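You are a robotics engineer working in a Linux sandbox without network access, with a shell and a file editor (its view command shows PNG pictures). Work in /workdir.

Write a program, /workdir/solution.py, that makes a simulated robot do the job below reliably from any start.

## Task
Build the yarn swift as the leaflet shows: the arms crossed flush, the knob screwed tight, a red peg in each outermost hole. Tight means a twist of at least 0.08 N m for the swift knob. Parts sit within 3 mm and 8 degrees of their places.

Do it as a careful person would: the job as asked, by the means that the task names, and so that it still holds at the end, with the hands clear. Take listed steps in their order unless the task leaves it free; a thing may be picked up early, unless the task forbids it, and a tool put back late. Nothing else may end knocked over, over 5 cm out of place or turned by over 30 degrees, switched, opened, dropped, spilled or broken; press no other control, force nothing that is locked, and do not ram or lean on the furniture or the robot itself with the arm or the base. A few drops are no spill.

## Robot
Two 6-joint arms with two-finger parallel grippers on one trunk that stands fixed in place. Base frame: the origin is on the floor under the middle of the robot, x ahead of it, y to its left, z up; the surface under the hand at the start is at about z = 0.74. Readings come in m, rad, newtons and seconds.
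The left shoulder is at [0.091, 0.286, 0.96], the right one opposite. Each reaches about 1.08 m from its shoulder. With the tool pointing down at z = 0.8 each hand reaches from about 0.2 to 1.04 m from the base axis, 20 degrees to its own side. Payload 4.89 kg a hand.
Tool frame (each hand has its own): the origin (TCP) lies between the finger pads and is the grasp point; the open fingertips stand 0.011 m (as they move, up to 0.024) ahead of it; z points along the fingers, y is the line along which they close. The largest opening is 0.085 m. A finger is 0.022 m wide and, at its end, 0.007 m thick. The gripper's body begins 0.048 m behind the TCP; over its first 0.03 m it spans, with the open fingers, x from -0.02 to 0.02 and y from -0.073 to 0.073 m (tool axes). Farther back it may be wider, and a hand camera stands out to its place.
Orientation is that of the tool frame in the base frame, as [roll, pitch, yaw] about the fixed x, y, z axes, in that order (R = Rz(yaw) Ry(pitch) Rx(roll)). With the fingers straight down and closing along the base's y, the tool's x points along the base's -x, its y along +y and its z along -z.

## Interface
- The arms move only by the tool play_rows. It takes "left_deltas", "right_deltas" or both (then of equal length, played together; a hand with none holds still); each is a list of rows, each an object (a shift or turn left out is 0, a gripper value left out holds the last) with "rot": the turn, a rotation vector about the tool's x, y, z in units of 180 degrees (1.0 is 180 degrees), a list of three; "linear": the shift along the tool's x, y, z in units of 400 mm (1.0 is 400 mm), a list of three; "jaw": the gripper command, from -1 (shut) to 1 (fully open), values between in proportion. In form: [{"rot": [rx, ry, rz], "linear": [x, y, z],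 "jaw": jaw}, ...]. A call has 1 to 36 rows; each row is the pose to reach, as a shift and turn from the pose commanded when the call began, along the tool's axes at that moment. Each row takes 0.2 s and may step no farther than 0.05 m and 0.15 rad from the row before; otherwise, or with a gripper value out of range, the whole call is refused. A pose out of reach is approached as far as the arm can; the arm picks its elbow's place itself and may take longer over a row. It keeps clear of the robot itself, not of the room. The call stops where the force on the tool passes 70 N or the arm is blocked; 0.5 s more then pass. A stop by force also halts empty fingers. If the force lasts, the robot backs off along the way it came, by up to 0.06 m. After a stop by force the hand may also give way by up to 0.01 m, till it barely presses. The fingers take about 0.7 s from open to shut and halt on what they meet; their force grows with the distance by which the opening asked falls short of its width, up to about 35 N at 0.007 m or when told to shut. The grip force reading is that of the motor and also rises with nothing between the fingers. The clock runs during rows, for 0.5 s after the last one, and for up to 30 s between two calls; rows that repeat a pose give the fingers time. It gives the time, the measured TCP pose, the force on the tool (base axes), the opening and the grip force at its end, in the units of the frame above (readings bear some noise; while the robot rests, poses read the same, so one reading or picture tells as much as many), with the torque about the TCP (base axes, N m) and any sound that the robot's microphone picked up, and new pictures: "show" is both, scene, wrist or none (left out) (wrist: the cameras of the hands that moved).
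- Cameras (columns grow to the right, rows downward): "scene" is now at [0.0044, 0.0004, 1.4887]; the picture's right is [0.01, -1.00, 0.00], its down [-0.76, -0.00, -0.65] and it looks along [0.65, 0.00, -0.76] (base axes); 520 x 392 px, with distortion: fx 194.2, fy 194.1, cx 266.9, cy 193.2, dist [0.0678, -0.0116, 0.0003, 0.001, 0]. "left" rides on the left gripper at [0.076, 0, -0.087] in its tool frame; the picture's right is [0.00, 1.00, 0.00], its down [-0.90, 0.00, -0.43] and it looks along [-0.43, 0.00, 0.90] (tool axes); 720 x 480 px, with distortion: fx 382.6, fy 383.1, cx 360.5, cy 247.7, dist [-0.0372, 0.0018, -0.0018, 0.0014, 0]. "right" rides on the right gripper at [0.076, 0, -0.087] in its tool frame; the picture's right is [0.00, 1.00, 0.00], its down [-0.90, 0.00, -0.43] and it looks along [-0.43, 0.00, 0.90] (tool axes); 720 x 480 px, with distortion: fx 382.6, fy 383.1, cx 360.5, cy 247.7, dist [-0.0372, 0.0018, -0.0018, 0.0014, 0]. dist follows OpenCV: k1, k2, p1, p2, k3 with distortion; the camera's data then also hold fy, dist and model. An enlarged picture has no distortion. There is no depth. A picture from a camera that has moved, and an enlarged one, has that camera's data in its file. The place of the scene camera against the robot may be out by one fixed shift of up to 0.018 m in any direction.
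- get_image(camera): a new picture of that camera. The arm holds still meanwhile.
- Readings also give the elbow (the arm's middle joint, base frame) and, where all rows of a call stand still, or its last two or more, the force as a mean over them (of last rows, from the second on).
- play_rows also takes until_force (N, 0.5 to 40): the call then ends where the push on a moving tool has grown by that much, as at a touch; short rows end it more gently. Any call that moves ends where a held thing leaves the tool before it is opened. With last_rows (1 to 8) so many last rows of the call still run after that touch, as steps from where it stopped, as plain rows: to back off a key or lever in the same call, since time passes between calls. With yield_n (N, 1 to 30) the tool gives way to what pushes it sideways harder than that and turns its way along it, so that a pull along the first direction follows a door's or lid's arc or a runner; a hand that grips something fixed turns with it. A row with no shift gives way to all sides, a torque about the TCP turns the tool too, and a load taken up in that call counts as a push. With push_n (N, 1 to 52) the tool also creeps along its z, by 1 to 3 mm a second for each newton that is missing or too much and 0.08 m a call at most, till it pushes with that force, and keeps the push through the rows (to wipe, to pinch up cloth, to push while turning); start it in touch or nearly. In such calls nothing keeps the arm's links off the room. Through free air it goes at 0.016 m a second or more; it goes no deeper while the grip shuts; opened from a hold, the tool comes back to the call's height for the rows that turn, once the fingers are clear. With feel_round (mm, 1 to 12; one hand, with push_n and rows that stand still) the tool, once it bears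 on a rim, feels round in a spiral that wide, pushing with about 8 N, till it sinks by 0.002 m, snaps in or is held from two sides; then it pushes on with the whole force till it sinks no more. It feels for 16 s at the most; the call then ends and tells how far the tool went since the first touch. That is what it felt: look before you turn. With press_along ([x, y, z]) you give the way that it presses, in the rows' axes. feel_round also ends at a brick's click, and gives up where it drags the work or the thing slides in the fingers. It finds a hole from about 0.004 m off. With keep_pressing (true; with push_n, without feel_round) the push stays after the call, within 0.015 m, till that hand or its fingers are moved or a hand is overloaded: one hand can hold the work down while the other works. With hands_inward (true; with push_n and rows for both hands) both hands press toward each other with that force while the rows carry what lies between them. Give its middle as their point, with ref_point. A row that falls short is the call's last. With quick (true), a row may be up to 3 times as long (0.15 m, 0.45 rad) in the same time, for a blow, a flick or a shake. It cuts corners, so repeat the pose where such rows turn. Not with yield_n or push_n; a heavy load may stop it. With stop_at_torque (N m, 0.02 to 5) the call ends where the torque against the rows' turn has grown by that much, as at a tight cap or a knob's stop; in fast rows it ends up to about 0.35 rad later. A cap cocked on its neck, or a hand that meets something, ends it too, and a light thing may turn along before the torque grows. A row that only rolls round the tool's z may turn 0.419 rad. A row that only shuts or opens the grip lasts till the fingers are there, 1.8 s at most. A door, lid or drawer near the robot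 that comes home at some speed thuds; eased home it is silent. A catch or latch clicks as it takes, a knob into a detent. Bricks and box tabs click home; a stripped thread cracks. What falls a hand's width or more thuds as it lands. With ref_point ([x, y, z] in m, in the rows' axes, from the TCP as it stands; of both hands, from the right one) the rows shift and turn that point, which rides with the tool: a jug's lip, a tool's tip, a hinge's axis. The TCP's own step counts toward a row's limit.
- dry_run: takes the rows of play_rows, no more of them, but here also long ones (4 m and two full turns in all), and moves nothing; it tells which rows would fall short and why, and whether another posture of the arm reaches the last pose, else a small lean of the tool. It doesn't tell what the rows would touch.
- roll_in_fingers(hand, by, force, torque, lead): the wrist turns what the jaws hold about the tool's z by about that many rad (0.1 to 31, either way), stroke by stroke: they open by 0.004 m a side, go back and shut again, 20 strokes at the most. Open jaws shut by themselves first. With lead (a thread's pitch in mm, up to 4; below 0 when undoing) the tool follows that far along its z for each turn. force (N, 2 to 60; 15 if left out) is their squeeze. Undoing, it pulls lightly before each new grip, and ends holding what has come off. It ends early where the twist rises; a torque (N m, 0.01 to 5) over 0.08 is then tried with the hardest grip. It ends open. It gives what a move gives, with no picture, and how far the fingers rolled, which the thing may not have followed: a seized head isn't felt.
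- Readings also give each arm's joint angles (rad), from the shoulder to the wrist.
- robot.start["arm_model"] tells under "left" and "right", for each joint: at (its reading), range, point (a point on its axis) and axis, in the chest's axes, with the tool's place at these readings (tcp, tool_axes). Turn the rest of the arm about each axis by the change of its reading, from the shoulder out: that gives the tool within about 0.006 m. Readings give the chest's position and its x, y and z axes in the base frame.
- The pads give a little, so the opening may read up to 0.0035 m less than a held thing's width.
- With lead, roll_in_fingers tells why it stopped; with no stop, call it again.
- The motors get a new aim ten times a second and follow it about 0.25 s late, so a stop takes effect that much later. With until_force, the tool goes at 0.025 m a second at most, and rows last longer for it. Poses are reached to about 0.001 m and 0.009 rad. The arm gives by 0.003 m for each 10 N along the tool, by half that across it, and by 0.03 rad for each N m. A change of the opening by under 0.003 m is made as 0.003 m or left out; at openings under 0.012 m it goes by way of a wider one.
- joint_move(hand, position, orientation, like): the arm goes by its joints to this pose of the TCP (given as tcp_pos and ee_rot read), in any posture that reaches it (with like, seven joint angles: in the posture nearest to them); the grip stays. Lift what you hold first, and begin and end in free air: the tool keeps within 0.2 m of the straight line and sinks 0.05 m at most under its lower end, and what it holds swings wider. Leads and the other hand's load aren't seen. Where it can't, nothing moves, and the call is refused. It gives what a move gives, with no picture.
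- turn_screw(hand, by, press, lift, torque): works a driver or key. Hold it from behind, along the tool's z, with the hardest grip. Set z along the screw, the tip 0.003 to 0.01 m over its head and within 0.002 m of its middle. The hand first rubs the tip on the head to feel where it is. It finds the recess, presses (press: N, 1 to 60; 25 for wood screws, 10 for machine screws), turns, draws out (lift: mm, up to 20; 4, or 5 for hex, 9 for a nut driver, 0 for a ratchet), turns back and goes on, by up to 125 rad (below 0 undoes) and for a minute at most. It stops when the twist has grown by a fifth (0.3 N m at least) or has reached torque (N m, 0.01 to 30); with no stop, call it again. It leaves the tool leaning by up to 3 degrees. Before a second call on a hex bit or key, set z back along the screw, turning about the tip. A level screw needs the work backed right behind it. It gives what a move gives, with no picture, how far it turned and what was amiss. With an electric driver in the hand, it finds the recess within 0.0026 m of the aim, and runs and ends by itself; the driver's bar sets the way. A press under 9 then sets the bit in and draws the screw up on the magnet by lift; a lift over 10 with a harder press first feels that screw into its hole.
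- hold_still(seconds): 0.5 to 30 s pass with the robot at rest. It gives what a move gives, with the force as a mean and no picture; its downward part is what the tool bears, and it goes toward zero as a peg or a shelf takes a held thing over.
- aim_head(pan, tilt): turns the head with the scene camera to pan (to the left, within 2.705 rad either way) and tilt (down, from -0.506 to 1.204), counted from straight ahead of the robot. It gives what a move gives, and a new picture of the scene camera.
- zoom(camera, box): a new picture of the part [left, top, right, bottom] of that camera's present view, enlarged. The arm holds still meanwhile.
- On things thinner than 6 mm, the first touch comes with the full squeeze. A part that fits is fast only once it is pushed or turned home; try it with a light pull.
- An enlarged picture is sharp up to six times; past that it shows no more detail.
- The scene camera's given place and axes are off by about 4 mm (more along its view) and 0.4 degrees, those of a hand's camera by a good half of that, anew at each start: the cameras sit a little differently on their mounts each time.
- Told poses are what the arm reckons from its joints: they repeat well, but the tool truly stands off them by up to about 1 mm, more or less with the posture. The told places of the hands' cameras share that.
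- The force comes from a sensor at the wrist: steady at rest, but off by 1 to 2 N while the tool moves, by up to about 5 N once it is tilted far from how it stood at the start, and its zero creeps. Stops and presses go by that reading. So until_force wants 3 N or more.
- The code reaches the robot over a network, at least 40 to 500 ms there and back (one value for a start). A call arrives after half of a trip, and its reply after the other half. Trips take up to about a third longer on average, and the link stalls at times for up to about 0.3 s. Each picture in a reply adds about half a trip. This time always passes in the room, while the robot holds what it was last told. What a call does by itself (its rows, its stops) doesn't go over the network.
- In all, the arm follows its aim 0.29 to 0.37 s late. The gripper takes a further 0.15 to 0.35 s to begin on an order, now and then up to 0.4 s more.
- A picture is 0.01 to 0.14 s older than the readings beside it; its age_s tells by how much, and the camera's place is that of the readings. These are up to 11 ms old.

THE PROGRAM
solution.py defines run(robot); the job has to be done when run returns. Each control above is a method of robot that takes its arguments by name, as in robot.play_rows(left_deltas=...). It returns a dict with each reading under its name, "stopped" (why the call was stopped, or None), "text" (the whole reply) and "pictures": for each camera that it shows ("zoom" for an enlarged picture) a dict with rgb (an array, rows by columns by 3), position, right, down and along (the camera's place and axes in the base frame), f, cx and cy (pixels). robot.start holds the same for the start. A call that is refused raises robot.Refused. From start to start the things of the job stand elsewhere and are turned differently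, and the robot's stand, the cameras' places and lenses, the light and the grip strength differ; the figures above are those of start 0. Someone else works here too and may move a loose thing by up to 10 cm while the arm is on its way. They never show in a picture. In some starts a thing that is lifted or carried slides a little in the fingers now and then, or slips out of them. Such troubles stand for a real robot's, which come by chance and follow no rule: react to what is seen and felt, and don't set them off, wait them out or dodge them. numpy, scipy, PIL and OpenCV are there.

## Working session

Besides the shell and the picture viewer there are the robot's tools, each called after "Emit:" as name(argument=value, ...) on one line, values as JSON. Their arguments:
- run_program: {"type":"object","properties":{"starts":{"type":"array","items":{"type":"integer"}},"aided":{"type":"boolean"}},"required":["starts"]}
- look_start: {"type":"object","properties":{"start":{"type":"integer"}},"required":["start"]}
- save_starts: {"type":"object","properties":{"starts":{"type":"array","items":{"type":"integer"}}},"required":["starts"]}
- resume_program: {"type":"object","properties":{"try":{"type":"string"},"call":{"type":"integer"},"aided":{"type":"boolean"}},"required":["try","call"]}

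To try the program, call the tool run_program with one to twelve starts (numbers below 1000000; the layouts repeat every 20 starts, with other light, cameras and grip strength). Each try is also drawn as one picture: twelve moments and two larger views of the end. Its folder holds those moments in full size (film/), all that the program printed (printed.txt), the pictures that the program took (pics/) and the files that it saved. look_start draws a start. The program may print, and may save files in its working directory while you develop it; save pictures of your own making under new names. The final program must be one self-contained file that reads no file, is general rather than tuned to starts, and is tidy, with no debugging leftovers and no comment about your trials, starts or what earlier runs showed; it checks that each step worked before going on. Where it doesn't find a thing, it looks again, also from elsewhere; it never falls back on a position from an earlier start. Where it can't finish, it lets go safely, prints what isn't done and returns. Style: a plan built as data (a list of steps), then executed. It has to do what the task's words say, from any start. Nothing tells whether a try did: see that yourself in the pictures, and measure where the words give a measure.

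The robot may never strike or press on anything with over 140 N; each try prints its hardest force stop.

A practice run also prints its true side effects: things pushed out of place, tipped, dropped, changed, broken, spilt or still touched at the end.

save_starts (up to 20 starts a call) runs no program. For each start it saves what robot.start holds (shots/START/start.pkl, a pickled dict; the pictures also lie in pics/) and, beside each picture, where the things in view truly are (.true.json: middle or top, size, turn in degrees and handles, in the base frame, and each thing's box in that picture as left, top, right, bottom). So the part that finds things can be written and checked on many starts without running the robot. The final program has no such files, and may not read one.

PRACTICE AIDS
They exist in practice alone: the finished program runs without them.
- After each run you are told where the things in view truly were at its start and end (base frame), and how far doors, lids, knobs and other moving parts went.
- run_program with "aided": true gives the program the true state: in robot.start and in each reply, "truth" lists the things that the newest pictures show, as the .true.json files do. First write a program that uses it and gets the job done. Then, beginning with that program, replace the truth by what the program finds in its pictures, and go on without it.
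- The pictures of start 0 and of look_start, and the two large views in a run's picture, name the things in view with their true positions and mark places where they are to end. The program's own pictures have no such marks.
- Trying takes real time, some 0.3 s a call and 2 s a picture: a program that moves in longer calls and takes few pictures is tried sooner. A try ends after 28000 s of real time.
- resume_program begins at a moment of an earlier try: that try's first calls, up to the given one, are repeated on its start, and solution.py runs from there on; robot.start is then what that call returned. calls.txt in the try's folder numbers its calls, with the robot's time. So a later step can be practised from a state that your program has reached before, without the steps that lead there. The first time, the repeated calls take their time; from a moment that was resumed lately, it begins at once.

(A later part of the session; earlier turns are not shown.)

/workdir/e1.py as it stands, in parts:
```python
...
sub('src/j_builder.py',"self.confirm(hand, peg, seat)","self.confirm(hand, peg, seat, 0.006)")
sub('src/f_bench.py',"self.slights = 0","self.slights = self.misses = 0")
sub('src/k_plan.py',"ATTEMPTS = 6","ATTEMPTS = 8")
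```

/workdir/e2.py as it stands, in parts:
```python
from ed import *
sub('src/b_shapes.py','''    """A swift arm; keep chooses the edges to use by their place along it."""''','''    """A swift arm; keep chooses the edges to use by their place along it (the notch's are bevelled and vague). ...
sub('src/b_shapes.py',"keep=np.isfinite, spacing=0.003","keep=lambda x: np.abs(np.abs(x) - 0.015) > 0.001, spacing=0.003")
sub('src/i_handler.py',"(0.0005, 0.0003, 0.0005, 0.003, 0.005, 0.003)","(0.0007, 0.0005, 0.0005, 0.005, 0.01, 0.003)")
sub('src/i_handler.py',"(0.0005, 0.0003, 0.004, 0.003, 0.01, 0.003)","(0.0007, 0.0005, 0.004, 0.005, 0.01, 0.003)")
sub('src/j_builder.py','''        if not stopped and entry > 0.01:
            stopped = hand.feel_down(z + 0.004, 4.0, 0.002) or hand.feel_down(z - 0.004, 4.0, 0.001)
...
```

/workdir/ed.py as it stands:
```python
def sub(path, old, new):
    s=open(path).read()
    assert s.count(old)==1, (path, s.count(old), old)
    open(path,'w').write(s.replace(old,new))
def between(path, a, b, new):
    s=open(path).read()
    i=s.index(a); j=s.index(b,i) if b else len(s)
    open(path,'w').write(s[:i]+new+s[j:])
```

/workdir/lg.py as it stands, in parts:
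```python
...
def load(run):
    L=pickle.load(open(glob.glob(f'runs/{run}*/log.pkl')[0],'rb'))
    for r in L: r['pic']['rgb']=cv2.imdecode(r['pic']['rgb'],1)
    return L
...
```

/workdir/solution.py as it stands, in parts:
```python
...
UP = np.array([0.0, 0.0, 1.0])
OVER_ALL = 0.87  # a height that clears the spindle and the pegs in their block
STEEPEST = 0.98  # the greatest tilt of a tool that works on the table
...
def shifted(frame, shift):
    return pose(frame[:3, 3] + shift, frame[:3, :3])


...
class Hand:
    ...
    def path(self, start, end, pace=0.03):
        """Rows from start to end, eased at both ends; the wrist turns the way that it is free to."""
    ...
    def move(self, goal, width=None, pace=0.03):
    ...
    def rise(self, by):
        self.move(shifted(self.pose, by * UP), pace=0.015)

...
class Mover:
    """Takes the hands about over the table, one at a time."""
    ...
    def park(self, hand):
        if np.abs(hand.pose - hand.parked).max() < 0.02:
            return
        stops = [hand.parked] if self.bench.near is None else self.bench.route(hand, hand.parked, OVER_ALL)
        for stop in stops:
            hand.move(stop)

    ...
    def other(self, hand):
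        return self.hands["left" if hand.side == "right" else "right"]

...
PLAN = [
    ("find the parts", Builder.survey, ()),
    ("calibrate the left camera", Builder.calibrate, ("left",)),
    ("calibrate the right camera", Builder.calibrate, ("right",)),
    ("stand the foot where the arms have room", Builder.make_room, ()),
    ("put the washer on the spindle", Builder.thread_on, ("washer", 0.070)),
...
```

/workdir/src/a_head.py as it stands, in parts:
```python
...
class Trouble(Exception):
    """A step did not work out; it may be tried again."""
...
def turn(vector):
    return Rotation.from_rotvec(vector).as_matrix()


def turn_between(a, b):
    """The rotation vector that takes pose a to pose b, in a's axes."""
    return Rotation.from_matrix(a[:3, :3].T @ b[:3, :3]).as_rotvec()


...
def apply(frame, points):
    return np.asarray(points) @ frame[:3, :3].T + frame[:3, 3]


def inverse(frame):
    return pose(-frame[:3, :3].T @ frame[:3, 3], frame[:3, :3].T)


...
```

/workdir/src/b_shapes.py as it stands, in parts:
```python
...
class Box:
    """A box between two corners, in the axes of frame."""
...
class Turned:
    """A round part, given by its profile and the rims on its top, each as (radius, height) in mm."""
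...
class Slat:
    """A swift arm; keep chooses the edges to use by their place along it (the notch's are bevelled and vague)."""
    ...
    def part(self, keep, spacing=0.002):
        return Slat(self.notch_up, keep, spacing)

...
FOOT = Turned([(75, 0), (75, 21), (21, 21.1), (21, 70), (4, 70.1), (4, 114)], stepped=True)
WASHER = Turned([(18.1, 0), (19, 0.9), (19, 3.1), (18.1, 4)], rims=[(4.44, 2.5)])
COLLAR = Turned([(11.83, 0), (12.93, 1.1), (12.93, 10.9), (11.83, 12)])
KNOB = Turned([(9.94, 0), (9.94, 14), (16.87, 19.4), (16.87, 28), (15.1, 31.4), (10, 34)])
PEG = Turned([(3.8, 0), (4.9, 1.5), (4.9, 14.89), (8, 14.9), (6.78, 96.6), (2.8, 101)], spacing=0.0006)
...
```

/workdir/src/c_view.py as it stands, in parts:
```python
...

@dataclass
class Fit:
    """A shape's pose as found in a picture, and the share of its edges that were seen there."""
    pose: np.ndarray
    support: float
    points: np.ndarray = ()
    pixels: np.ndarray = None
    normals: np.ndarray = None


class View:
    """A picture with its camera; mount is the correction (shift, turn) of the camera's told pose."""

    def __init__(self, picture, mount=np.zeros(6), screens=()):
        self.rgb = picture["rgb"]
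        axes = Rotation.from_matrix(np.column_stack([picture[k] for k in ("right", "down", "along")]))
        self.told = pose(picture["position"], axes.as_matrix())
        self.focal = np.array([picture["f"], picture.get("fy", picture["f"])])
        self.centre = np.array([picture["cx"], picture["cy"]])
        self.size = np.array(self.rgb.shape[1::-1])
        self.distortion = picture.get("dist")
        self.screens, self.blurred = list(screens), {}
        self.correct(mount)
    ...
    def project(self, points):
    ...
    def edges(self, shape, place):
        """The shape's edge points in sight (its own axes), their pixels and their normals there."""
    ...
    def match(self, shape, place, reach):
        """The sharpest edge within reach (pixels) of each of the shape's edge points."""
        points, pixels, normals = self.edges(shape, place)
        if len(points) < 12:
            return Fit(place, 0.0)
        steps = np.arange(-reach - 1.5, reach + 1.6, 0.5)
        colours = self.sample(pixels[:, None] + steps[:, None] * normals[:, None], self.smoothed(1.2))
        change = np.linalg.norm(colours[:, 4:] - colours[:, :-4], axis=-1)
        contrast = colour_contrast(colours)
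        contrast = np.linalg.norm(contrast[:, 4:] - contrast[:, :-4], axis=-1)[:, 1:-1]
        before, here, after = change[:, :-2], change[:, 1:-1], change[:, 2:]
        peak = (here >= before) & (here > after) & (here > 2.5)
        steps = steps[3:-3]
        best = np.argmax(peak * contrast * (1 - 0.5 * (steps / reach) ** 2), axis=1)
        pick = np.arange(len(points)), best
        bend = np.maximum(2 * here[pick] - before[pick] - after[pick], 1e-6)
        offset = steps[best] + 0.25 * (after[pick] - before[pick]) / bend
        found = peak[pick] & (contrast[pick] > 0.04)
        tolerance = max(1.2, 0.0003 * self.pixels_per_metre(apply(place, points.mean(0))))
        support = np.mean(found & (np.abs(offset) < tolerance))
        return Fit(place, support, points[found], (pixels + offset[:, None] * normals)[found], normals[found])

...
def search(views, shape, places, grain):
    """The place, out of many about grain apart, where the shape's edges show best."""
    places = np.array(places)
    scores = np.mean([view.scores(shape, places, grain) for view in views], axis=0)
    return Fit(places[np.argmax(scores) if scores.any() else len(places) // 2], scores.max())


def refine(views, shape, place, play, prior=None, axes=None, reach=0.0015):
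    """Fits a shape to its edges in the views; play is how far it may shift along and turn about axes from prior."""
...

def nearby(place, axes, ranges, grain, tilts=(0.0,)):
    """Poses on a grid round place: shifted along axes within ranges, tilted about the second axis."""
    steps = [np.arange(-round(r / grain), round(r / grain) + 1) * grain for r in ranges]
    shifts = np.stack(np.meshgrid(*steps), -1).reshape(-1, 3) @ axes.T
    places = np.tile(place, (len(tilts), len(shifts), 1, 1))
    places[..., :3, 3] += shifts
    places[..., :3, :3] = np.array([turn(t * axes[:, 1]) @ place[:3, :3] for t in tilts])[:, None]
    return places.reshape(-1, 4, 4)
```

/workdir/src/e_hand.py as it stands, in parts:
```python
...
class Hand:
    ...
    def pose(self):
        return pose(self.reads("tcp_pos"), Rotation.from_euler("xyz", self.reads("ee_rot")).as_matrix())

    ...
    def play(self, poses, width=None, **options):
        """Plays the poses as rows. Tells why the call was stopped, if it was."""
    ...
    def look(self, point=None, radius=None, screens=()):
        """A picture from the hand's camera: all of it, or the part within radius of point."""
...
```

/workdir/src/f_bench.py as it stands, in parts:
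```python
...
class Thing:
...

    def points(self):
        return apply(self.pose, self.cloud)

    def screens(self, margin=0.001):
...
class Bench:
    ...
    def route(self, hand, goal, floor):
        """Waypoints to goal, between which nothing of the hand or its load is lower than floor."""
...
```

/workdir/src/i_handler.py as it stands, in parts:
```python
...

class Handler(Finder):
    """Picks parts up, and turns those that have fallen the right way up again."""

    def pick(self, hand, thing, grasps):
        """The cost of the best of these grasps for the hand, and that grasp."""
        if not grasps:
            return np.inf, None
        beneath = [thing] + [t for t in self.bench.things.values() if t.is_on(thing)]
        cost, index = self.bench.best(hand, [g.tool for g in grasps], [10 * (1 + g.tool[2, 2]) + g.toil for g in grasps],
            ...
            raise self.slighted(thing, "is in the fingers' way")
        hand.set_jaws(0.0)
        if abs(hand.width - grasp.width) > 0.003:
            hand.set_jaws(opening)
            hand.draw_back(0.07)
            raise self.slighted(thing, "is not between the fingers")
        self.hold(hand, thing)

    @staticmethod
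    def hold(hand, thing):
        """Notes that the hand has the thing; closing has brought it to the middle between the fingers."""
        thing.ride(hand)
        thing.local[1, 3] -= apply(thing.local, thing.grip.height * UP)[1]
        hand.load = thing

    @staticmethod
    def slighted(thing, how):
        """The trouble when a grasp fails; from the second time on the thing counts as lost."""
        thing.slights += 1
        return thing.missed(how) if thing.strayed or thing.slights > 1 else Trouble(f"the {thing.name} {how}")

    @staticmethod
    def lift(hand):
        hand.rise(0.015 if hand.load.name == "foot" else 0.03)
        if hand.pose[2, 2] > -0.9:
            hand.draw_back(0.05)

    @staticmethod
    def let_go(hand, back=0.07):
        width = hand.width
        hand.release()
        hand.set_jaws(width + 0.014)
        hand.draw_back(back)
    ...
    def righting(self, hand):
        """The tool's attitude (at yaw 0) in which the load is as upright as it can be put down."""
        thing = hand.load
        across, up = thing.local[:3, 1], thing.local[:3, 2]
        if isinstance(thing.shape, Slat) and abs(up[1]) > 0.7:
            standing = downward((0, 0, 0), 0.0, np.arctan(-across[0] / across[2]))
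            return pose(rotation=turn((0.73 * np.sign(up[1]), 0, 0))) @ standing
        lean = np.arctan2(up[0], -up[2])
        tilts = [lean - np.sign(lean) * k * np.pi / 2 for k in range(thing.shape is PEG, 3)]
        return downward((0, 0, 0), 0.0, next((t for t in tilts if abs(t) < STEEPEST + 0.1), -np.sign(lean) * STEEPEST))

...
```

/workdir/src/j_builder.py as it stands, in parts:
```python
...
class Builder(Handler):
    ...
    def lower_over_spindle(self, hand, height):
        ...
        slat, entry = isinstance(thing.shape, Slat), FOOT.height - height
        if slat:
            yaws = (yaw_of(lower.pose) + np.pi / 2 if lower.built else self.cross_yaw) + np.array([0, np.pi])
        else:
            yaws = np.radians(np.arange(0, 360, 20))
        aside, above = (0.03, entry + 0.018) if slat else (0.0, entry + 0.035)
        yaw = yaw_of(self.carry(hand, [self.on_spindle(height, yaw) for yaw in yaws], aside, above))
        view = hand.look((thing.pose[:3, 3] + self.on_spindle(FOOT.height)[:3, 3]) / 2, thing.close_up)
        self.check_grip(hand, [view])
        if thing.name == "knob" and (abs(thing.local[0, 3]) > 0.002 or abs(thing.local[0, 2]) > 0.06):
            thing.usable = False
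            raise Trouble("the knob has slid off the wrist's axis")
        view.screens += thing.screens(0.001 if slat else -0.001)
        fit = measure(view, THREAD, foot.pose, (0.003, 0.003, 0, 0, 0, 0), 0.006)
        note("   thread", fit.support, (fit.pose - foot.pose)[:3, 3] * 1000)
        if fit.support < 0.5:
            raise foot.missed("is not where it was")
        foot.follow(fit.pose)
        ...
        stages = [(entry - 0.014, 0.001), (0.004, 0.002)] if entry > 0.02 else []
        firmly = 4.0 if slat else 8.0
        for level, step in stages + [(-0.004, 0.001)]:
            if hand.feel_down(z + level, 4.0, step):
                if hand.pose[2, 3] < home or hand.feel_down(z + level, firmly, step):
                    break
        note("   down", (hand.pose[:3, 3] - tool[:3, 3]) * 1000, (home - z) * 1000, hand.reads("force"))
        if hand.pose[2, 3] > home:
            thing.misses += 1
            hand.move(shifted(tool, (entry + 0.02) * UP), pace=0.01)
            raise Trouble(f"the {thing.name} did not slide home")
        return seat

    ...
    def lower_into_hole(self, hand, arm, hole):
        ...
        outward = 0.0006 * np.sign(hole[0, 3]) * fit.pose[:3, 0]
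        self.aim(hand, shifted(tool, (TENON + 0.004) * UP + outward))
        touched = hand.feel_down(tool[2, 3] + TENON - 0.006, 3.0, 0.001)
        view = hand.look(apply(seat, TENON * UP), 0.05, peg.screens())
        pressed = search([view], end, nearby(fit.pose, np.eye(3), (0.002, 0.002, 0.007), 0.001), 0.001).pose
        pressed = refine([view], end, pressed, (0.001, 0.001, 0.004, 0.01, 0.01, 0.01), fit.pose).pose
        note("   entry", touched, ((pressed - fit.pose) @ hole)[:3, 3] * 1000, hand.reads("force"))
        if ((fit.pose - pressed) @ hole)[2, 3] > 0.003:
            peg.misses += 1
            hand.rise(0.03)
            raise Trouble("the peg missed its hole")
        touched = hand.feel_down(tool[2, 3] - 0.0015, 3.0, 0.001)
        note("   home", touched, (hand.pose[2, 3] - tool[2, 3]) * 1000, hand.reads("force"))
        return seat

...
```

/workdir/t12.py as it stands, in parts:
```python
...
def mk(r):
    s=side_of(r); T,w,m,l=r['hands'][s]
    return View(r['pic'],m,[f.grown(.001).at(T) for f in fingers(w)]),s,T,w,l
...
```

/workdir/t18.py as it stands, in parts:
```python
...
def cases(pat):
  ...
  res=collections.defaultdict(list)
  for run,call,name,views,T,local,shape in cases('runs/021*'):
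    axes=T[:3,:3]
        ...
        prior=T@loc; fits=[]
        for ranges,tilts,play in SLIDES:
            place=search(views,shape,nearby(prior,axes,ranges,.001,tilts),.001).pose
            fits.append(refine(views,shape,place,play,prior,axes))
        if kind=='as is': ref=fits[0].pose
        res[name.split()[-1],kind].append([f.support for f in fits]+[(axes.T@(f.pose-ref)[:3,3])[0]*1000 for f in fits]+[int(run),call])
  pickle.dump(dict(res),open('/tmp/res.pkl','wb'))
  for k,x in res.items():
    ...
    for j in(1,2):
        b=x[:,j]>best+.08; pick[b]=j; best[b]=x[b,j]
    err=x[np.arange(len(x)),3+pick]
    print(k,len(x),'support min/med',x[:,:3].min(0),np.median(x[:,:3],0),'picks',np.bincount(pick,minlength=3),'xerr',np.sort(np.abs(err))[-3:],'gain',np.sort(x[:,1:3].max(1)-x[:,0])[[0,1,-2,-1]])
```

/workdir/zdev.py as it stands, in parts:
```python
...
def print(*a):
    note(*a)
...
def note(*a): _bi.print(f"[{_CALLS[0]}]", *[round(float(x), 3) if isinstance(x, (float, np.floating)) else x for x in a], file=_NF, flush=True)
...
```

View /workdir/pics/a.png

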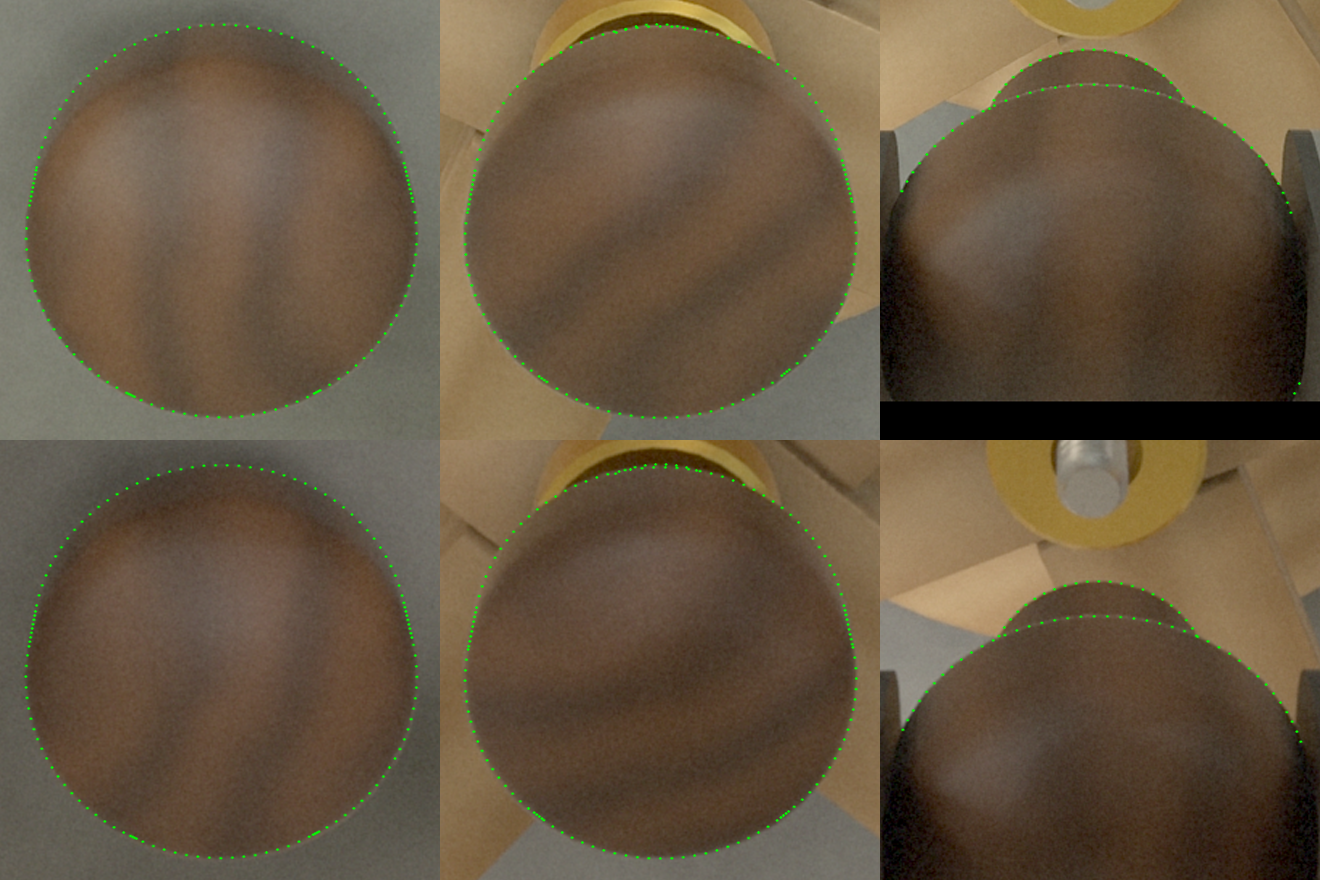

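```bash
cd /workdir && cat > e3.py <<'EOF'
from ed import *
sub('src/b_shapes.py',"WASHER = Turned([(18.1, 0), (19, 0.9), (19, 3.1), (18.1, 4)], rims=[(4.44, 2.5)])","WASHER = Turned([(18.25, 0), (19.05, 0.8), (19.05, 3.2), (18.25, 4)], rims=[(4.44, 2.9)])")
sub('src/b_shapes.py',"COLLAR = Turned([(11.83, 0), (12.93, 1.1), (12.93, 10.9), (11.83, 12)])","COLLAR = Turned([(11.9, 0), (13, 1.1), (13, 10.9), (11.9, 12)])")
sub('src/b_shapes.py',"(16.87, 19.4), (16.87, 28)","(16.8, 19.2), (16.8, 28)")
between('src/c_view.py','def nearby(',None,'''def nearby(place, axes, ranges, grain):
    """Poses on a grid round place, shifted along axes within ranges."""
    steps = [np.arange(-round(r / grain), round(r / grain) + 1) * grain for r in ranges]
    shifts = np.stack(np.meshgrid(*steps), -1).reshape(-1, 3) @ axes.T
    places = np.tile(place, (len(shifts), 1, 1))
    places[:, :3, 3] += shifts
    return places


''')
between('src/i_handler.py','    @staticmethod\n    def check_grip',None,'''    @staticmethod
    def check_grip(hand, views):
        """Measures how the load sits in the fingers now, since it may have slid."""
        thing, best = hand.load, None
        for slide in SLIDES:
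            fit = slide.fit(views, thing, hand.pose)
            l = inverse(hand.pose) @ fit.pose; note("   in hand", thing.name, round(fit.support, 2), (l[:3, 3] - thing.local[:3, 3]) * 1000, thing.local[:3, :3] @ turn_between(thing.local, l) * 1000)
            if best is None or fit.support > best.support + 0.08:
                best = fit
        if np.linalg.norm((best.pose - thing.pose)[:3, 3]) > 0.0022: print("   SLID", thing.name, best.support, hand.pose[:3, :3].T @ (best.pose - thing.pose)[:3, 3] * 1000, turn_between(thing.pose, best.pose))
        thing.pose = best.pose
        if best.support < 0.5:
            thing.usable = False
            raise Trouble(f"the {thing.name} sits askew in the fingers")


''')
sub('src/i_handler.py','class Handler(Finder):','''@dataclass
class Slide:
    """A way to have slid in the fingers: how far along the tool's axes, at what tilts, and a fit's play."""
    ranges: tuple
    tilts: tuple
    play: tuple

    def fit(self, views, thing, tool):
        pinch, axes = tool @ pose((0, 0, 0.015)), tool[:3, :3]
        tilted = [pinch @ pose(rotation=turn((0, tilt, 0))) @ inverse(pinch) @ thing.pose for tilt in self.tilts]
        found = [search(views, thing.shape, nearby(place, axes, self.ranges, 0.001), 0.001) for place in tilted]
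        found.sort(key=lambda fit: -fit.support)
        fits = [refine(views, thing.shape, fit.pose, self.play, axes=axes) for fit in found[:3]]
        return max(fits, key=lambda fit: fit.support)


SLIDES = [Slide((0, 0, 0), (0.0,), (0.0007, 0.0005, 0.0005, 0.005, 0.01, 0.003)),
          Slide((0, 0, 0.01), (0.0,), (0.0007, 0.0005, 0.003, 0.005, 0.01, 0.003)),
          Slide((0.008, 0, 0.008), np.arange(-0.3, 0.31, 0.03), (0.003, 0.001, 0.003, 0.01, 0.05, 0.01))]


class Handler(Finder):''')
sub('src/j_builder.py',"        self.check_grip(hand, [view])\n","        self.check_grip(hand, [hand.look(), view])\n")
sub('t18.py','''        for ranges,tilts,play in SLIDES:
            place=search(views,shape,nearby(prior,axes,ranges,.001,tilts),.001).pose
            fits.append(refine(views,shape,place,play,prior,axes))''','''        fits=[s.fit(views,types.SimpleNamespace(shape=shape,pose=prior),T) for s in SLIDES]''')
EOF
python e3.py; time python t18.py | cut -c1-190
```

```text
('washer', 'as is') 8 support min/med [0.92 0.92 0.93] [0.93 0.94 0.94] picks [8 0 0] xerr [0. 0. 0.] gain [0.   0.   0.01 0.03]
('washer', 'z') 8 support min/med [0.32 0.92 0.93] [0.52 0.94 0.94] picks [2 5 1] xerr [0.27 0.89 1.02] gain [0.03 0.06 0.59 0.62]
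('washer', 'tilt') 8 support min/med [0.37 0.48 0.93] [0.67 0.7  0.94] picks [0 1 7] xerr [0.25 0.32 1.14] gain [0.08 0.19 0.46 0.57]
('arm', 'as is') 16 support min/med [0.33 0.72 0.86] [0.9  0.89 0.92] picks [14  0  2] xerr [0.   0.04 1.91] gain [-0.01 -0.    0.36  0.55]
('arm', 'z') 16 support min/med [0.3  0.72 0.86] [0.53 0.89 0.92] picks [ 0 14  2] xerr [0.1  0.1  1.92] gain [0.15 0.24 0.56 0.57]
('arm', 'tilt') 16 support min/med [0.24 0.4  0.86] [0.35 0.51 0.92] picks [ 1  0 15] xerr [0.23 0.26 1.92] gain [0.07 0.23 0.64 0.65]
('collar', 'as is') 8 support min/med [0.93 0.95 0.97] [0.98 0.99 1.  ] picks [8 0 0] xerr [0. 0. 0.] gain [0.   0.   0.03 0.03]
('collar', 'z') 8 support min/med [0.   0.95 0.97] [0.42 0.99 1.  ] picks [2 6 0] xerr [0.19 0.66 0.67] gain [0.03 0.07 0.81 1.  ]
('collar', 'tilt') 8 support min/med [0.15 0.81 0.97] [0.77 0.92 1.  ] picks [2 2 4] xerr [1.31 1.46 1.91] gain [0.02 0.05 0.73 0.85]
('knob', 'as is') 8 support min/med [0.9  0.87 0.96] [0.98 0.98 0.99] picks [7 0 1] xerr [0.   0.   2.76] gain [-0.    0.    0.03  0.1 ]
('knob', 'z') 8 support min/med [0.29 0.93 0.96] [0.52 0.98 0.99] picks [1 6 1] xerr [0.12 0.48 1.44] gain [0.04 0.09 0.66 0.68]
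('knob', 'tilt') 8 support min/med [0.26 0.45 0.98] [0.51 0.57 0.99] picks [0 0 8] xerr [0.54 0.68 3.94] gain [0.09 0.34 0.56 0.73]
('peg', 'as is') 29 support min/med [0.79 0.74 0.79] [0.86 0.85 0.87] picks [27  0  2] xerr [0.   4.23 5.51] gain [-0.02 -0.01  0.09  0.1 ]
('peg', 'z') 29 support min/med [0.28 0.71 0.83] [0.42 0.86 0.88] picks [ 1 22  6] xerr [0.6  4.39 4.92] gain [0.07 0.09 0.58 0.6 ]
('peg', 'tilt') 29 support min/med [0.19 0.34 0.76] [0.42 0.57 0.87] picks [ 1  0 28] xerr [5.29 5.32 5.47] gain [0.08 0.12 0.74 0.76]
real	1m40.850s
user	1m40.308s
sys	0m0.266s
```

```bash
cd /workdir && cat > t21.py <<'EOF'
from t18 import *
res=pickle.load(open('/tmp/res.pkl','rb'))
bad={(int(x[6]),int(x[7])) for k in(('peg','as is'),('knob','as is')) for x in res[k] if max(x[1:3])>x[0]+.08}
ims=[]
for run,call,name,views,T,local,shape in cases('runs/021*'):
    if (int(run),call) not in bad: continue
    row=[]
    for s in (SLIDES[0],SLIDES[2]):
        f=s.fit(views,types.SimpleNamespace(shape=shape,pose=T@local),T)
        print(run,call,name,f.support,turn_between(T@local,f.pose),[ (len(v.edges(shape,f.pose)[0]),round(v.match(shape,f.pose,4).support,2)) for v in views])
        for v in (views*2)[:2]:
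            px=v.edges(shape,f.pose)[1]; m=v.match(shape,f.pose,4); sc=1.25
            c=(v.project(apply(T@local,(0,0,0)))+(0,170))
            M=np.array([[sc,0,150-sc*c[0]],[0,sc,240-sc*c[1]]]); im=cv2.warpAffine(np.clip(255*(v.rgb/255.)**.6,0,255).astype('u1'),M,(300,480),flags=cv2.INTER_CUBIC)
            for u,w in (m.pixels@M[:,:2].T+M[:,2]): cv2.circle(im,(int(u*16),int(w*16)),16,(255,0,255),-1,cv2.LINE_AA,4)
            for u,w in (px@M[:,:2].T+M[:,2]): cv2.circle(im,(int(u*16),int(w*16)),10,(0,255,0),-1,cv2.LINE_AA,4)
            row.append(im)
    ims.append(np.hstack(row))
cv2.imwrite('pics/a.png',np.vstack(ims)[...,::-1])
EOF
python t21.py
```

```text
26 162 knob 0.8955223880597015 [ 0.   -0.01 -0.  ] [(67, np.float64(0.9))]
26 162 knob 1.0 [ 0.06 -0.21 -0.  ] [(41, np.float64(1.0))]
37 250 third peg 0.8288831467126041 [ 0.  0. -0.] [(81, np.float64(0.91)), (129, np.float64(0.74))]
37 250 third peg 0.9271844660194175 [-0.09  0.21 -0.  ] [(69, np.float64(1.0)), (103, np.float64(0.85))]
38 231 second peg 0.8320436507936508 [-0.01 -0.    0.  ] [(80, np.float64(0.86)), (126, np.float64(0.8))]
38 231 second peg 0.9230769230769231 [-0.1   0.19  0.  ] [(69, np.float64(1.0)), (104, np.float64(0.85))]
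```

View /workdir/pics/a.png

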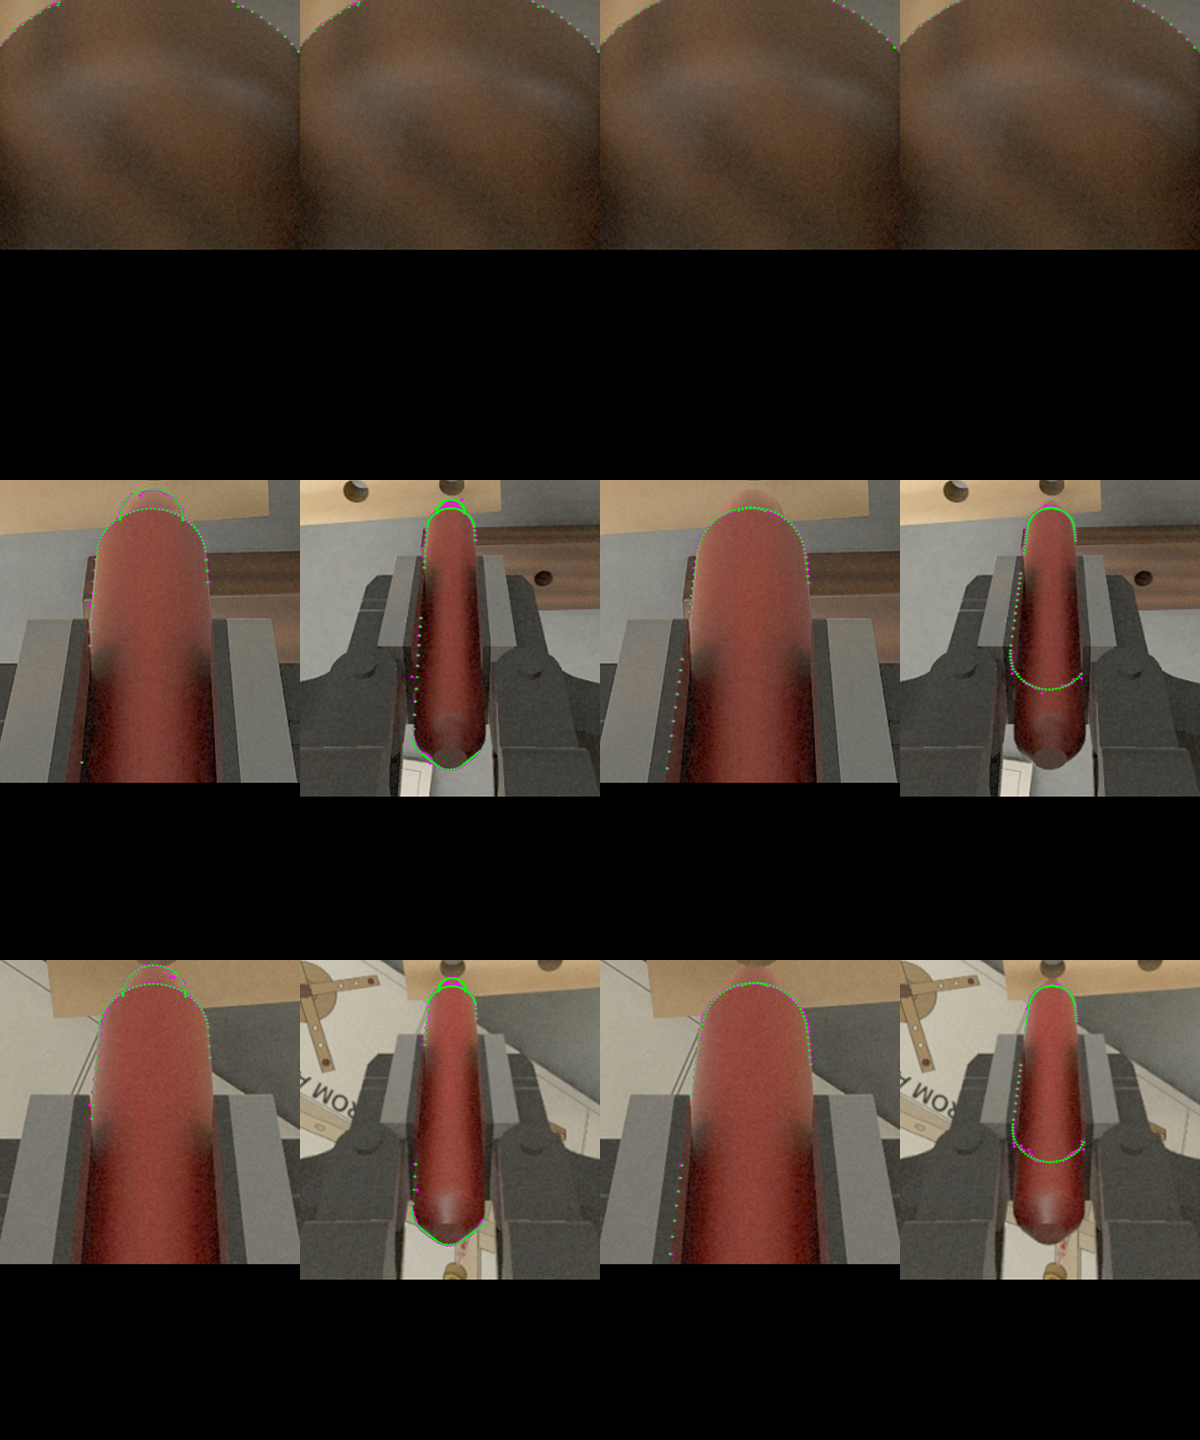

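```bash
cd /workdir && cat > t22.py <<'EOF'
from t18 import *
out=collections.defaultdict(list)
for d in sorted(glob.glob('runs/021*')):
    for r in load(d[5:]):
        if not r['fits'] or not r['hands'] or r['pic']['position'][2]>1.3: continue
        v,s,T,w,l=mk(r); v.screens=[Box(*b) for b in r['screens']]
        f=r['fits'][0] if l else r['fits'][-1]
        for f in ([r['fits'][0],r['fits'][-1]] if l else [r['fits'][-1]]):
            if f['support']<.5: continue
            shapes=[Slat(True),Slat(False)] if f['name']=='SLAT' else [globals()[f['name']]]
            if f['name']=='SLAT' and l and f is r['fits'][-1]: shapes=[x.part(lambda x:np.abs(x)>.07) for x in shapes]
            out[f['name'],bool(l),r['pic'].get('dist') is None].append(max(v.match(sh,f['pose'],4).support for sh in shapes))
for k,x in sorted(out.items()): print(k,len(x),np.percentile(x,[0,10,50]))
EOF
python t22.py > /tmp/before; python - <<'EOF'
from ed import *
sub('src/c_view.py','''        support = np.mean(found & (np.abs(offset) < tolerance))
''','''        sharp = here[pick] > 2 * np.percentile(change, 25, axis=1)
        support = np.mean(found & sharp & (np.abs(offset) < tolerance))
''')
EOF
python t22.py > /tmp/after; paste /tmp/before /tmp/after | awk '{print $1,$2,$3,$4,$5,$6,$7,"->",$(NF-2),$(NF-1),$NF}'
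```

```text
('COLLAR', False, True) 16 [0.79 0.83 0.92] -> [0.54 0.61 0.77]
('COLLAR', True, True) 9 [0.93 0.96 0.98] -> [0.93 0.94 0.96]
('DISC', False, False) 30 [0.16 0.21 0.72] -> 0.21 0.7 ]
('DISC', False, True) 55 [0. 0.1 0.15] -> [0. 0.08 0.14]
('KNOB', False, True) 16 [0.91 0.94 0.97] -> [0.85 0.9 0.93]
('KNOB', True, True) 8 [0.86 0.87 0.93] -> [0.84 0.86 0.93]
('PEG', False, True) 60 [0.35 0.51 0.61] -> [0.33 0.46 0.57]
('PEG', True, False) 96 [0.38 0.57 0.69] -> [0.33 0.49 0.61]
('PEG', True, True) 48 [0. 0. 0.] -> [0. 0. 0.]
('SLAT', False, False) 24 [0.72 0.81 0.88] -> [0.7 0.76 0.81]
('SLAT', False, True) 35 [0.64 0.71 0.91] -> [0.63 0.67 0.79]
('SLAT', True, True) 167 [0. 0.85 0.98] -> [0. 0.84 0.98]
('THREAD', False, True) 48 [0.04 0.08 0.17] -> [0.03 0.07 0.15]
('THREAD', True, True) 37 [0.66 0.88 0.94] -> [0.61 0.81 0.92]
('WASHER', False, True) 16 [0.85 0.85 0.93] -> [0.84 0.84 0.88]
('WASHER', True, True) 12 [0.95 0.96 0.98] -> [0.91 0.94 0.97]
```

```bash
cd /workdir && python - <<'EOF'
from ed import *
sub('src/c_view.py',"np.percentile(change, 25, axis=1)","np.percentile(change, 15, axis=1)")
sub('src/i_handler.py','''    def fit(self, views, thing, tool):
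''','''    def fit(self, views, thing, tool):
        """The best fit of this kind, and how many edge points it explains."""
''')
sub('src/i_handler.py','''        return max(fits, key=lambda fit: fit.support)


SLIDES''','''        counts = [fit.support * sum(len(view.edges(thing.shape, fit.pose)[0]) for view in views) for fit in fits]
        return fits[np.argmax(counts)], max(counts)


SLIDES''')
sub('src/i_handler.py','''        thing, best = hand.load, None
        for slide in SLIDES:
            fit = slide.fit(views, thing, hand.pose)
''','''        thing, best, most = hand.load, None, -1.0
        for slide in SLIDES:
            fit, count = slide.fit(views, thing, hand.pose)
''')
sub('src/i_handler.py','''            if best is None or fit.support > best.support + 0.08:
                best = fit
''','''            if best is None or (count > 1.1 * most and fit.support > best.support + 0.03):
                best, most = fit, count
''')
s=open('t18.py').read()
s=s.replace("fits=[s.fit(views,types.SimpleNamespace(shape=shape,pose=prior),T) for s in SLIDES]","fits,counts=zip(*[s.fit(views,types.SimpleNamespace(shape=shape,pose=prior),T) for s in SLIDES])")
s=s.replace("+[int(run),call])","+[int(run),call]+list(counts))")
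s=s.replace("b=x[:,j]>best+.08; pick[b]=j; best[b]=x[b,j]","b=(x[:,j]>best+.03)&(x[:,8+j]>1.1*x[np.arange(len(x)),8+pick]); pick[b]=j; best[b]=x[b,j]")
s=s.replace("np.sort(x[:,1:3].max(1)-x[:,0])[[0,1,-2,-1]]","np.sort(x[:,9:11].max(1)/(x[:,8]+1))[[0,1,-2,-1]]")
open('t18.py','w').write(s)
EOF
python t22.py | grep -E "COLLAR|WASH|SLAT" & python t18.py | cut -c1-190; wait
```

```text
('COLLAR', False, True) 16 [0.78 0.81 0.88]
('COLLAR', True, True) 9 [0.93 0.94 0.98]
('SLAT', False, False) 24 [0.71 0.78 0.83]
('SLAT', False, True) 35 [0.64 0.7  0.81]
('SLAT', True, True) 167 [0.   0.85 0.98]
('WASHER', False, True) 16 [0.84 0.85 0.92]
('WASHER', True, True) 12 [0.94 0.95 0.98]
('washer', 'as is') 8 support min/med [0.9  0.91 0.91] [0.93 0.93 0.93] picks [8 0 0] xerr [0. 0. 0.] gain [0.99 0.99 1.   1.  ]
('washer', 'z') 8 support min/med [0.3  0.91 0.91] [0.52 0.93 0.93] picks [2 6 0] xerr [0.15 0.89 1.02] gain [1.   1.02 2.59 3.03]
('washer', 'tilt') 8 support min/med [0.37 0.45 0.92] [0.66 0.7  0.93] picks [1 1 6] xerr [0.32 1.14 1.75] gain [1.08 1.22 1.93 2.44]
('arm', 'as is') 16 support min/med [0.33 0.72 0.86] [0.9  0.89 0.92] picks [14  0  2] xerr [0.   0.04 1.91] gain [0.98 0.99 1.63 2.66]
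('arm', 'z') 16 support min/med [0.29 0.72 0.85] [0.52 0.89 0.92] picks [ 0 14  2] xerr [0.1 0.1 1.9] gain [1.16 1.33 2.55 3.04]
('arm', 'tilt') 16 support min/med [0.24 0.39 0.86] [0.35 0.51 0.92] picks [ 1  0 15] xerr [0.23 0.26 1.92] gain [1.05 1.32 3.24 3.67]
('collar', 'as is') 8 support min/med [0.93 0.95 0.97] [0.98 0.98 1.  ] picks [8 0 0] xerr [0. 0. 0.] gain [0.98 0.98 1.02 1.03]
('collar', 'z') 8 support min/med [0.   0.94 0.97] [0.4  0.98 0.99] picks [2 6 0] xerr [0.19 0.66 0.67] gain [ 1.    1.05  4.92 59.  ]
('collar', 'tilt') 8 support min/med [0.13 0.79 0.9 ] [0.76 0.92 0.98] picks [2 3 3] xerr [1.46 1.91 2.51] gain [0.98 1.13 3.05 6.89]
('knob', 'as is') 8 support min/med [0.9  0.87 0.9 ] [0.98 0.97 0.98] picks [8 0 0] xerr [0. 0. 0.] gain [0.95 0.98 1.02 1.03]
('knob', 'z') 8 support min/med [0.26 0.93 0.88] [0.52 0.98 0.97] picks [2 6 0] xerr [0.12 1.25 1.44] gain [1.   1.03 2.7  3.  ]
('knob', 'tilt') 8 support min/med [0.24 0.42 0.94] [0.5  0.57 0.98] picks [0 0 8] xerr [0.66 0.68 3.94] gain [1.28 1.34 1.8  2.74]
('peg', 'as is') 29 support min/med [0.76 0.66 0.78] [0.84 0.83 0.85] picks [29  0  0] xerr [0. 0. 0.] gain [0.9  0.98 1.03 1.04]
('peg', 'z') 29 support min/med [0.21 0.67 0.77] [0.38 0.84 0.85] picks [ 0 25  4] xerr [0.5  0.57 4.92] gain [1.1  1.14 3.25 3.72]
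('peg', 'tilt') 29 support min/med [0.13 0.32 0.72] [0.38 0.53 0.84] picks [ 2  1 26] xerr [3.68 4.61 5.47] gain [0.99 1.09 6.25 6.52]
```

```bash
cd /workdir && cat > e4.py <<'EOF'
from ed import *
sub('src/i_handler.py',"if abs(t) < STEEPEST + 0.1), -np.sign(lean) * STEEPEST))","if abs(t) < STEEPEST + 0.1), STEEPEST))")
sub('src/f_bench.py','''    def points(self):
        return apply(self.pose, self.cloud)
''','''    def jammed(self, how):
        """Notes a miss at its seat, and gives the trouble to raise; each third miss calls for a new grip."""
        self.misses += 1
        self.usable = self.misses % 3 > 0
        return Trouble(f"the {self.name} {how}")

    def points(self):
        return apply(self.pose, self.cloud)
''')
sub('src/j_builder.py','''            thing.misses += 1
            hand.move(shifted(tool, (entry + 0.02) * UP), pace=0.01)
            raise Trouble(f"the {thing.name} did not slide home")''','''            hand.move(shifted(tool, (entry + 0.02) * UP), pace=0.01)
            raise thing.jammed("did not slide home")''')
sub('src/j_builder.py','''            peg.misses += 1
            hand.rise(0.03)
            raise Trouble("the peg missed its hole")''','''            hand.rise(0.03)
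            raise peg.jammed("missed its hole")''')
EOF
python e4.py
cat > zsab.py <<'EOF'

# ---- dev only: drops parts on purpose. _SAB: name -> (share of the way, roll about tool x, pitch about tool y) choices
_travel0, _right0, _rng, _done = Mover.travel, Handler.righting, None, set()
def _travel(self, hand, goal, width=None, floor=OVER_ALL):
    global _rng
    if _rng is None: _rng = np.random.default_rng(int(abs(self.link.robot.start['left_tcp_pos'][0]) * 1e4) + int(self.link.robot.start['pictures']['scene']['rgb'].sum() % 1000))
    t = hand.load
    if t and t.name in _SAB and t.name not in _done:
        _done.add(t.name)
        share, roll, pitch = [_rng.uniform(*r) for r in _SAB[t.name]]
        roll *= _rng.choice([-1, 1])
        self.park(self.other(hand))
        stops = self.bench.route(hand, goal, floor)
        hand.move(stops[0])
        poses = hand.path(hand.pose, stops[min(1, len(stops) - 1)])
        p = poses[int(share * (len(poses) - 1))]
        hand.move(p)
        hand.move(shifted(p, 0.04 * min(1, abs(roll) + abs(pitch)) * UP) @ pose(rotation=turn((roll, pitch, 0))))
        print('   SABOTAGE', t.name, round(share, 2), round(roll, 2), round(pitch, 2), t.middle)
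        side = hand.side + '_deltas'
        self.link.call('play_rows', **{side: [dict(jaw=1.0)] * 4})
        hand.play([hand.pose] * 3, 0.0)
    return _travel0(self, hand, goal, width, floor)
Mover.travel = _travel
def _right(self, hand):
    a = _right0(self, hand)
    if _FLIP and hand.load.name in _FLIP and abs(hand.load.local[1, 2]) > 0.7:
        _FLIP.remove(hand.load.name); print('   SABOTAGE wrong roll')
        return pose(rotation=turn((-1.46 * np.sign(hand.load.local[1, 2]), 0, 0))) @ a
    return a
Handler.righting = _right
EOF
cat > sab.sh <<'EOF'
#!/bin/sh
# sab.sh "SAB dict" "FLIP list" [last plan step]
cd /workdir; cat src/*.py zdev.py zsab.py > solution.py
echo "_SAB = $1
_FLIP = $2" >> solution.py
[ -n "$3" ] && echo "PLAN = PLAN[:$3] + PLAN[-1:]" >> solution.py
python -c "import ast;ast.parse(open('solution.py').read())"
EOF
chmod +x sab.sh
./sab.sh "{'lower arm':((0.1,0.6),(0.9,1.1),(0,0)),'upper arm':((0.1,0.6),(0.9,1.1),(0,0))}" "['upper arm']" 7
```

```text
(no output)
```

Emit:
run_program(starts=[45,49,52], aided=true)

```text
start 45: the program ran to its end; ended at 454 s after 208 calls; force stops 0; side effects: none; picture: runs/022_start45/film.png
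truly, at the start (base frame, m): 
truly, at the end (base frame, m): swift foot middle [0.506, 0.01, 0.797], turned 10.0 degrees; white glide washer middle [0.507, 0.01, 0.812], turned -95.0 degrees; swift arm middle [0.507, 0.009, 0.822], turned -45.0 degrees; swift arm middle [0.507, 0.01, 0.822], turned -135.0 degrees; red swift peg middle [0.547, 0.354, 0.799], turned -71.0 degrees; red swift peg middle [0.563, 0.306, 0.799], turned -71.0 degrees; red swift peg middle [0.579, 0.259, 0.799], turned -71.0 degrees; red swift peg middle [0.595, 0.212, 0.799], turned -71.0 degrees; brass collar middle [0.626, -0.359, 0.746], turned -17.0 degrees; swift knob middle [0.469, -0.306, 0.757], turned 173.0 degrees
[88]    SABOTAGE lower arm 0.29 -0.92 0.0 [0.399 0.048 0.953]
[89]    SOUND heard: thud
[90] put on the arm with its notch up: the lower arm slipped out of the fingers
[96]    located lower arm 0.895 [0.316 0.017 0.74 ] [-0. -0.  1.]
[129]    SABOTAGE upper arm 0.22 -1.09 0.0 [ 0.396 -0.226  0.957]
[131] cross it with the arm with its notch down: the upper arm slipped out of the fingers
[137]    located upper arm 0.814 [ 0.329 -0.214  0.756] [ 0.  0. -1.]
[153]    SLID upper arm 0.944 [-2.056 -0.217  2.679] [ 0.001  0.065 -0.003]
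[173]    located upper arm 0.885 [ 0.361 -0.172  0.74 ] [-0. -0.  1.]
[194] cross it with the arm with its notch down: the upper arm did not slide home
[208] t 453.5 cpu 34.443

start 49: the program ran to its end; ended at 421 s after 189 calls; force stops 0; side effects: none; picture: runs/022_start49/film.png
truly, at the start (base frame, m): 
truly, at the end (base frame, m): swift foot middle [0.536, -0.019, 0.797], turned -16.0 degrees; white glide washer middle [0.537, -0.019, 0.812], turned -67.0 degrees; swift arm middle [0.537, -0.019, 0.822], turned 7.0 degrees; swift arm middle [0.537, -0.019, 0.822], turned 97.0 degrees; red swift peg middle [0.626, 0.299, 0.799], turned -94.0 degrees; red swift peg middle [0.622, 0.249, 0.799], turned -94.0 degrees; red swift peg middle [0.618, 0.199, 0.799], turned -94.0 degrees; red swift peg middle [0.614, 0.149, 0.799], turned -94.0 degrees; brass collar middle [0.623, -0.157, 0.746], turned 42.0 degrees; swift knob middle [0.698, -0.46, 0.757], turned 44.0 degrees
[82]    SABOTAGE lower arm 0.39 -1.06 0.0 [ 0.428 -0.001  0.958]
[84] put on the arm with its notch up: the lower arm slipped out of the fingers
[91]    located lower arm 0.816 [0.408 0.024 0.74 ] [ 0. -0.  1.]
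[130]    SABOTAGE upper arm 0.58 1.05 0.0 [ 0.475 -0.171  0.958]
[132] cross it with the arm with its notch down: the upper arm slipped out of the fingers
[139]    located upper arm 0.765 [ 0.479 -0.146  0.756] [-0.  0. -1.]
[168]    located upper arm 0.764 [0.385 0.246 0.74 ] [-0. -0.  1.]
[189] t 420.7 cpu 33.871

start 52: the program ran to its end; ended at 530 s after 224 calls; force stops 0; side effects: none; picture: runs/022_start52/film.png
truly, at the start (base frame, m): 
truly, at the end (base frame, m): swift foot middle [0.602, 0.005, 0.797], turned 87.0 degrees; white glide washer middle [0.601, 0.005, 0.812], turned -87.0 degrees; swift arm middle [0.602, 0.005, 0.822], turned -127.0 degrees; swift arm middle [0.601, 0.005, 0.822], turned 143.0 degrees; red swift peg middle [0.789, 0.309, 0.799], turned -86.0 degrees; red swift peg middle [0.793, 0.26, 0.799], turned -86.0 degrees; red swift peg middle [0.797, 0.21, 0.799], turned -86.0 degrees; red swift peg middle [0.8, 0.16, 0.799], turned -86.0 degrees; brass collar middle [0.705, -0.393, 0.746], turned -5.0 degrees; swift knob middle [0.731, 0.025, 0.757], turned -20.0 degrees
[69]    SABOTAGE lower arm 0.56 -1.01 0.0 [0.552 0.151 0.957]
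[71] put on the arm with its notch up: the lower arm slipped out of the fingers
[79]    located lower arm 0.819 [0.58  0.134 0.756] [-0.  0. -1.]
[101]    STOP play_rows stopped in row 19 (right hand): the held thing left the tool; the commanded pose is now the measured one
[101]    SOUND heard: thud
[101] put on the arm with its notch up: the lower arm slipped out of the fingers
[108]    located lower arm 0.807 [0.401 0.002 0.74 ] [0. 0. 1.]
[140]    SABOTAGE upper arm 0.16 -0.95 0.0 [ 0.587 -0.3    0.954]
[142] cross it with the arm with its notch down: the upper arm slipped out of the fingers
[149]    located upper arm 0.692 [ 0.582 -0.289  0.754] [ 0.964 -0.266  0.   ]
[159]    SABOTAGE wrong roll
[172]    located upper arm 0.806 [ 0.539 -0.345  0.756] [ 0. -0. -1.]
[203]    located upper arm 0.752 [0.457 0.118 0.74 ] [-0.  0.  1.]
[216]    SLID upper arm 0.916 [-1.607 -0.304  3.787] [-0.001  0.061  0.002]
[224] t 530.1 cpu 37.811
```

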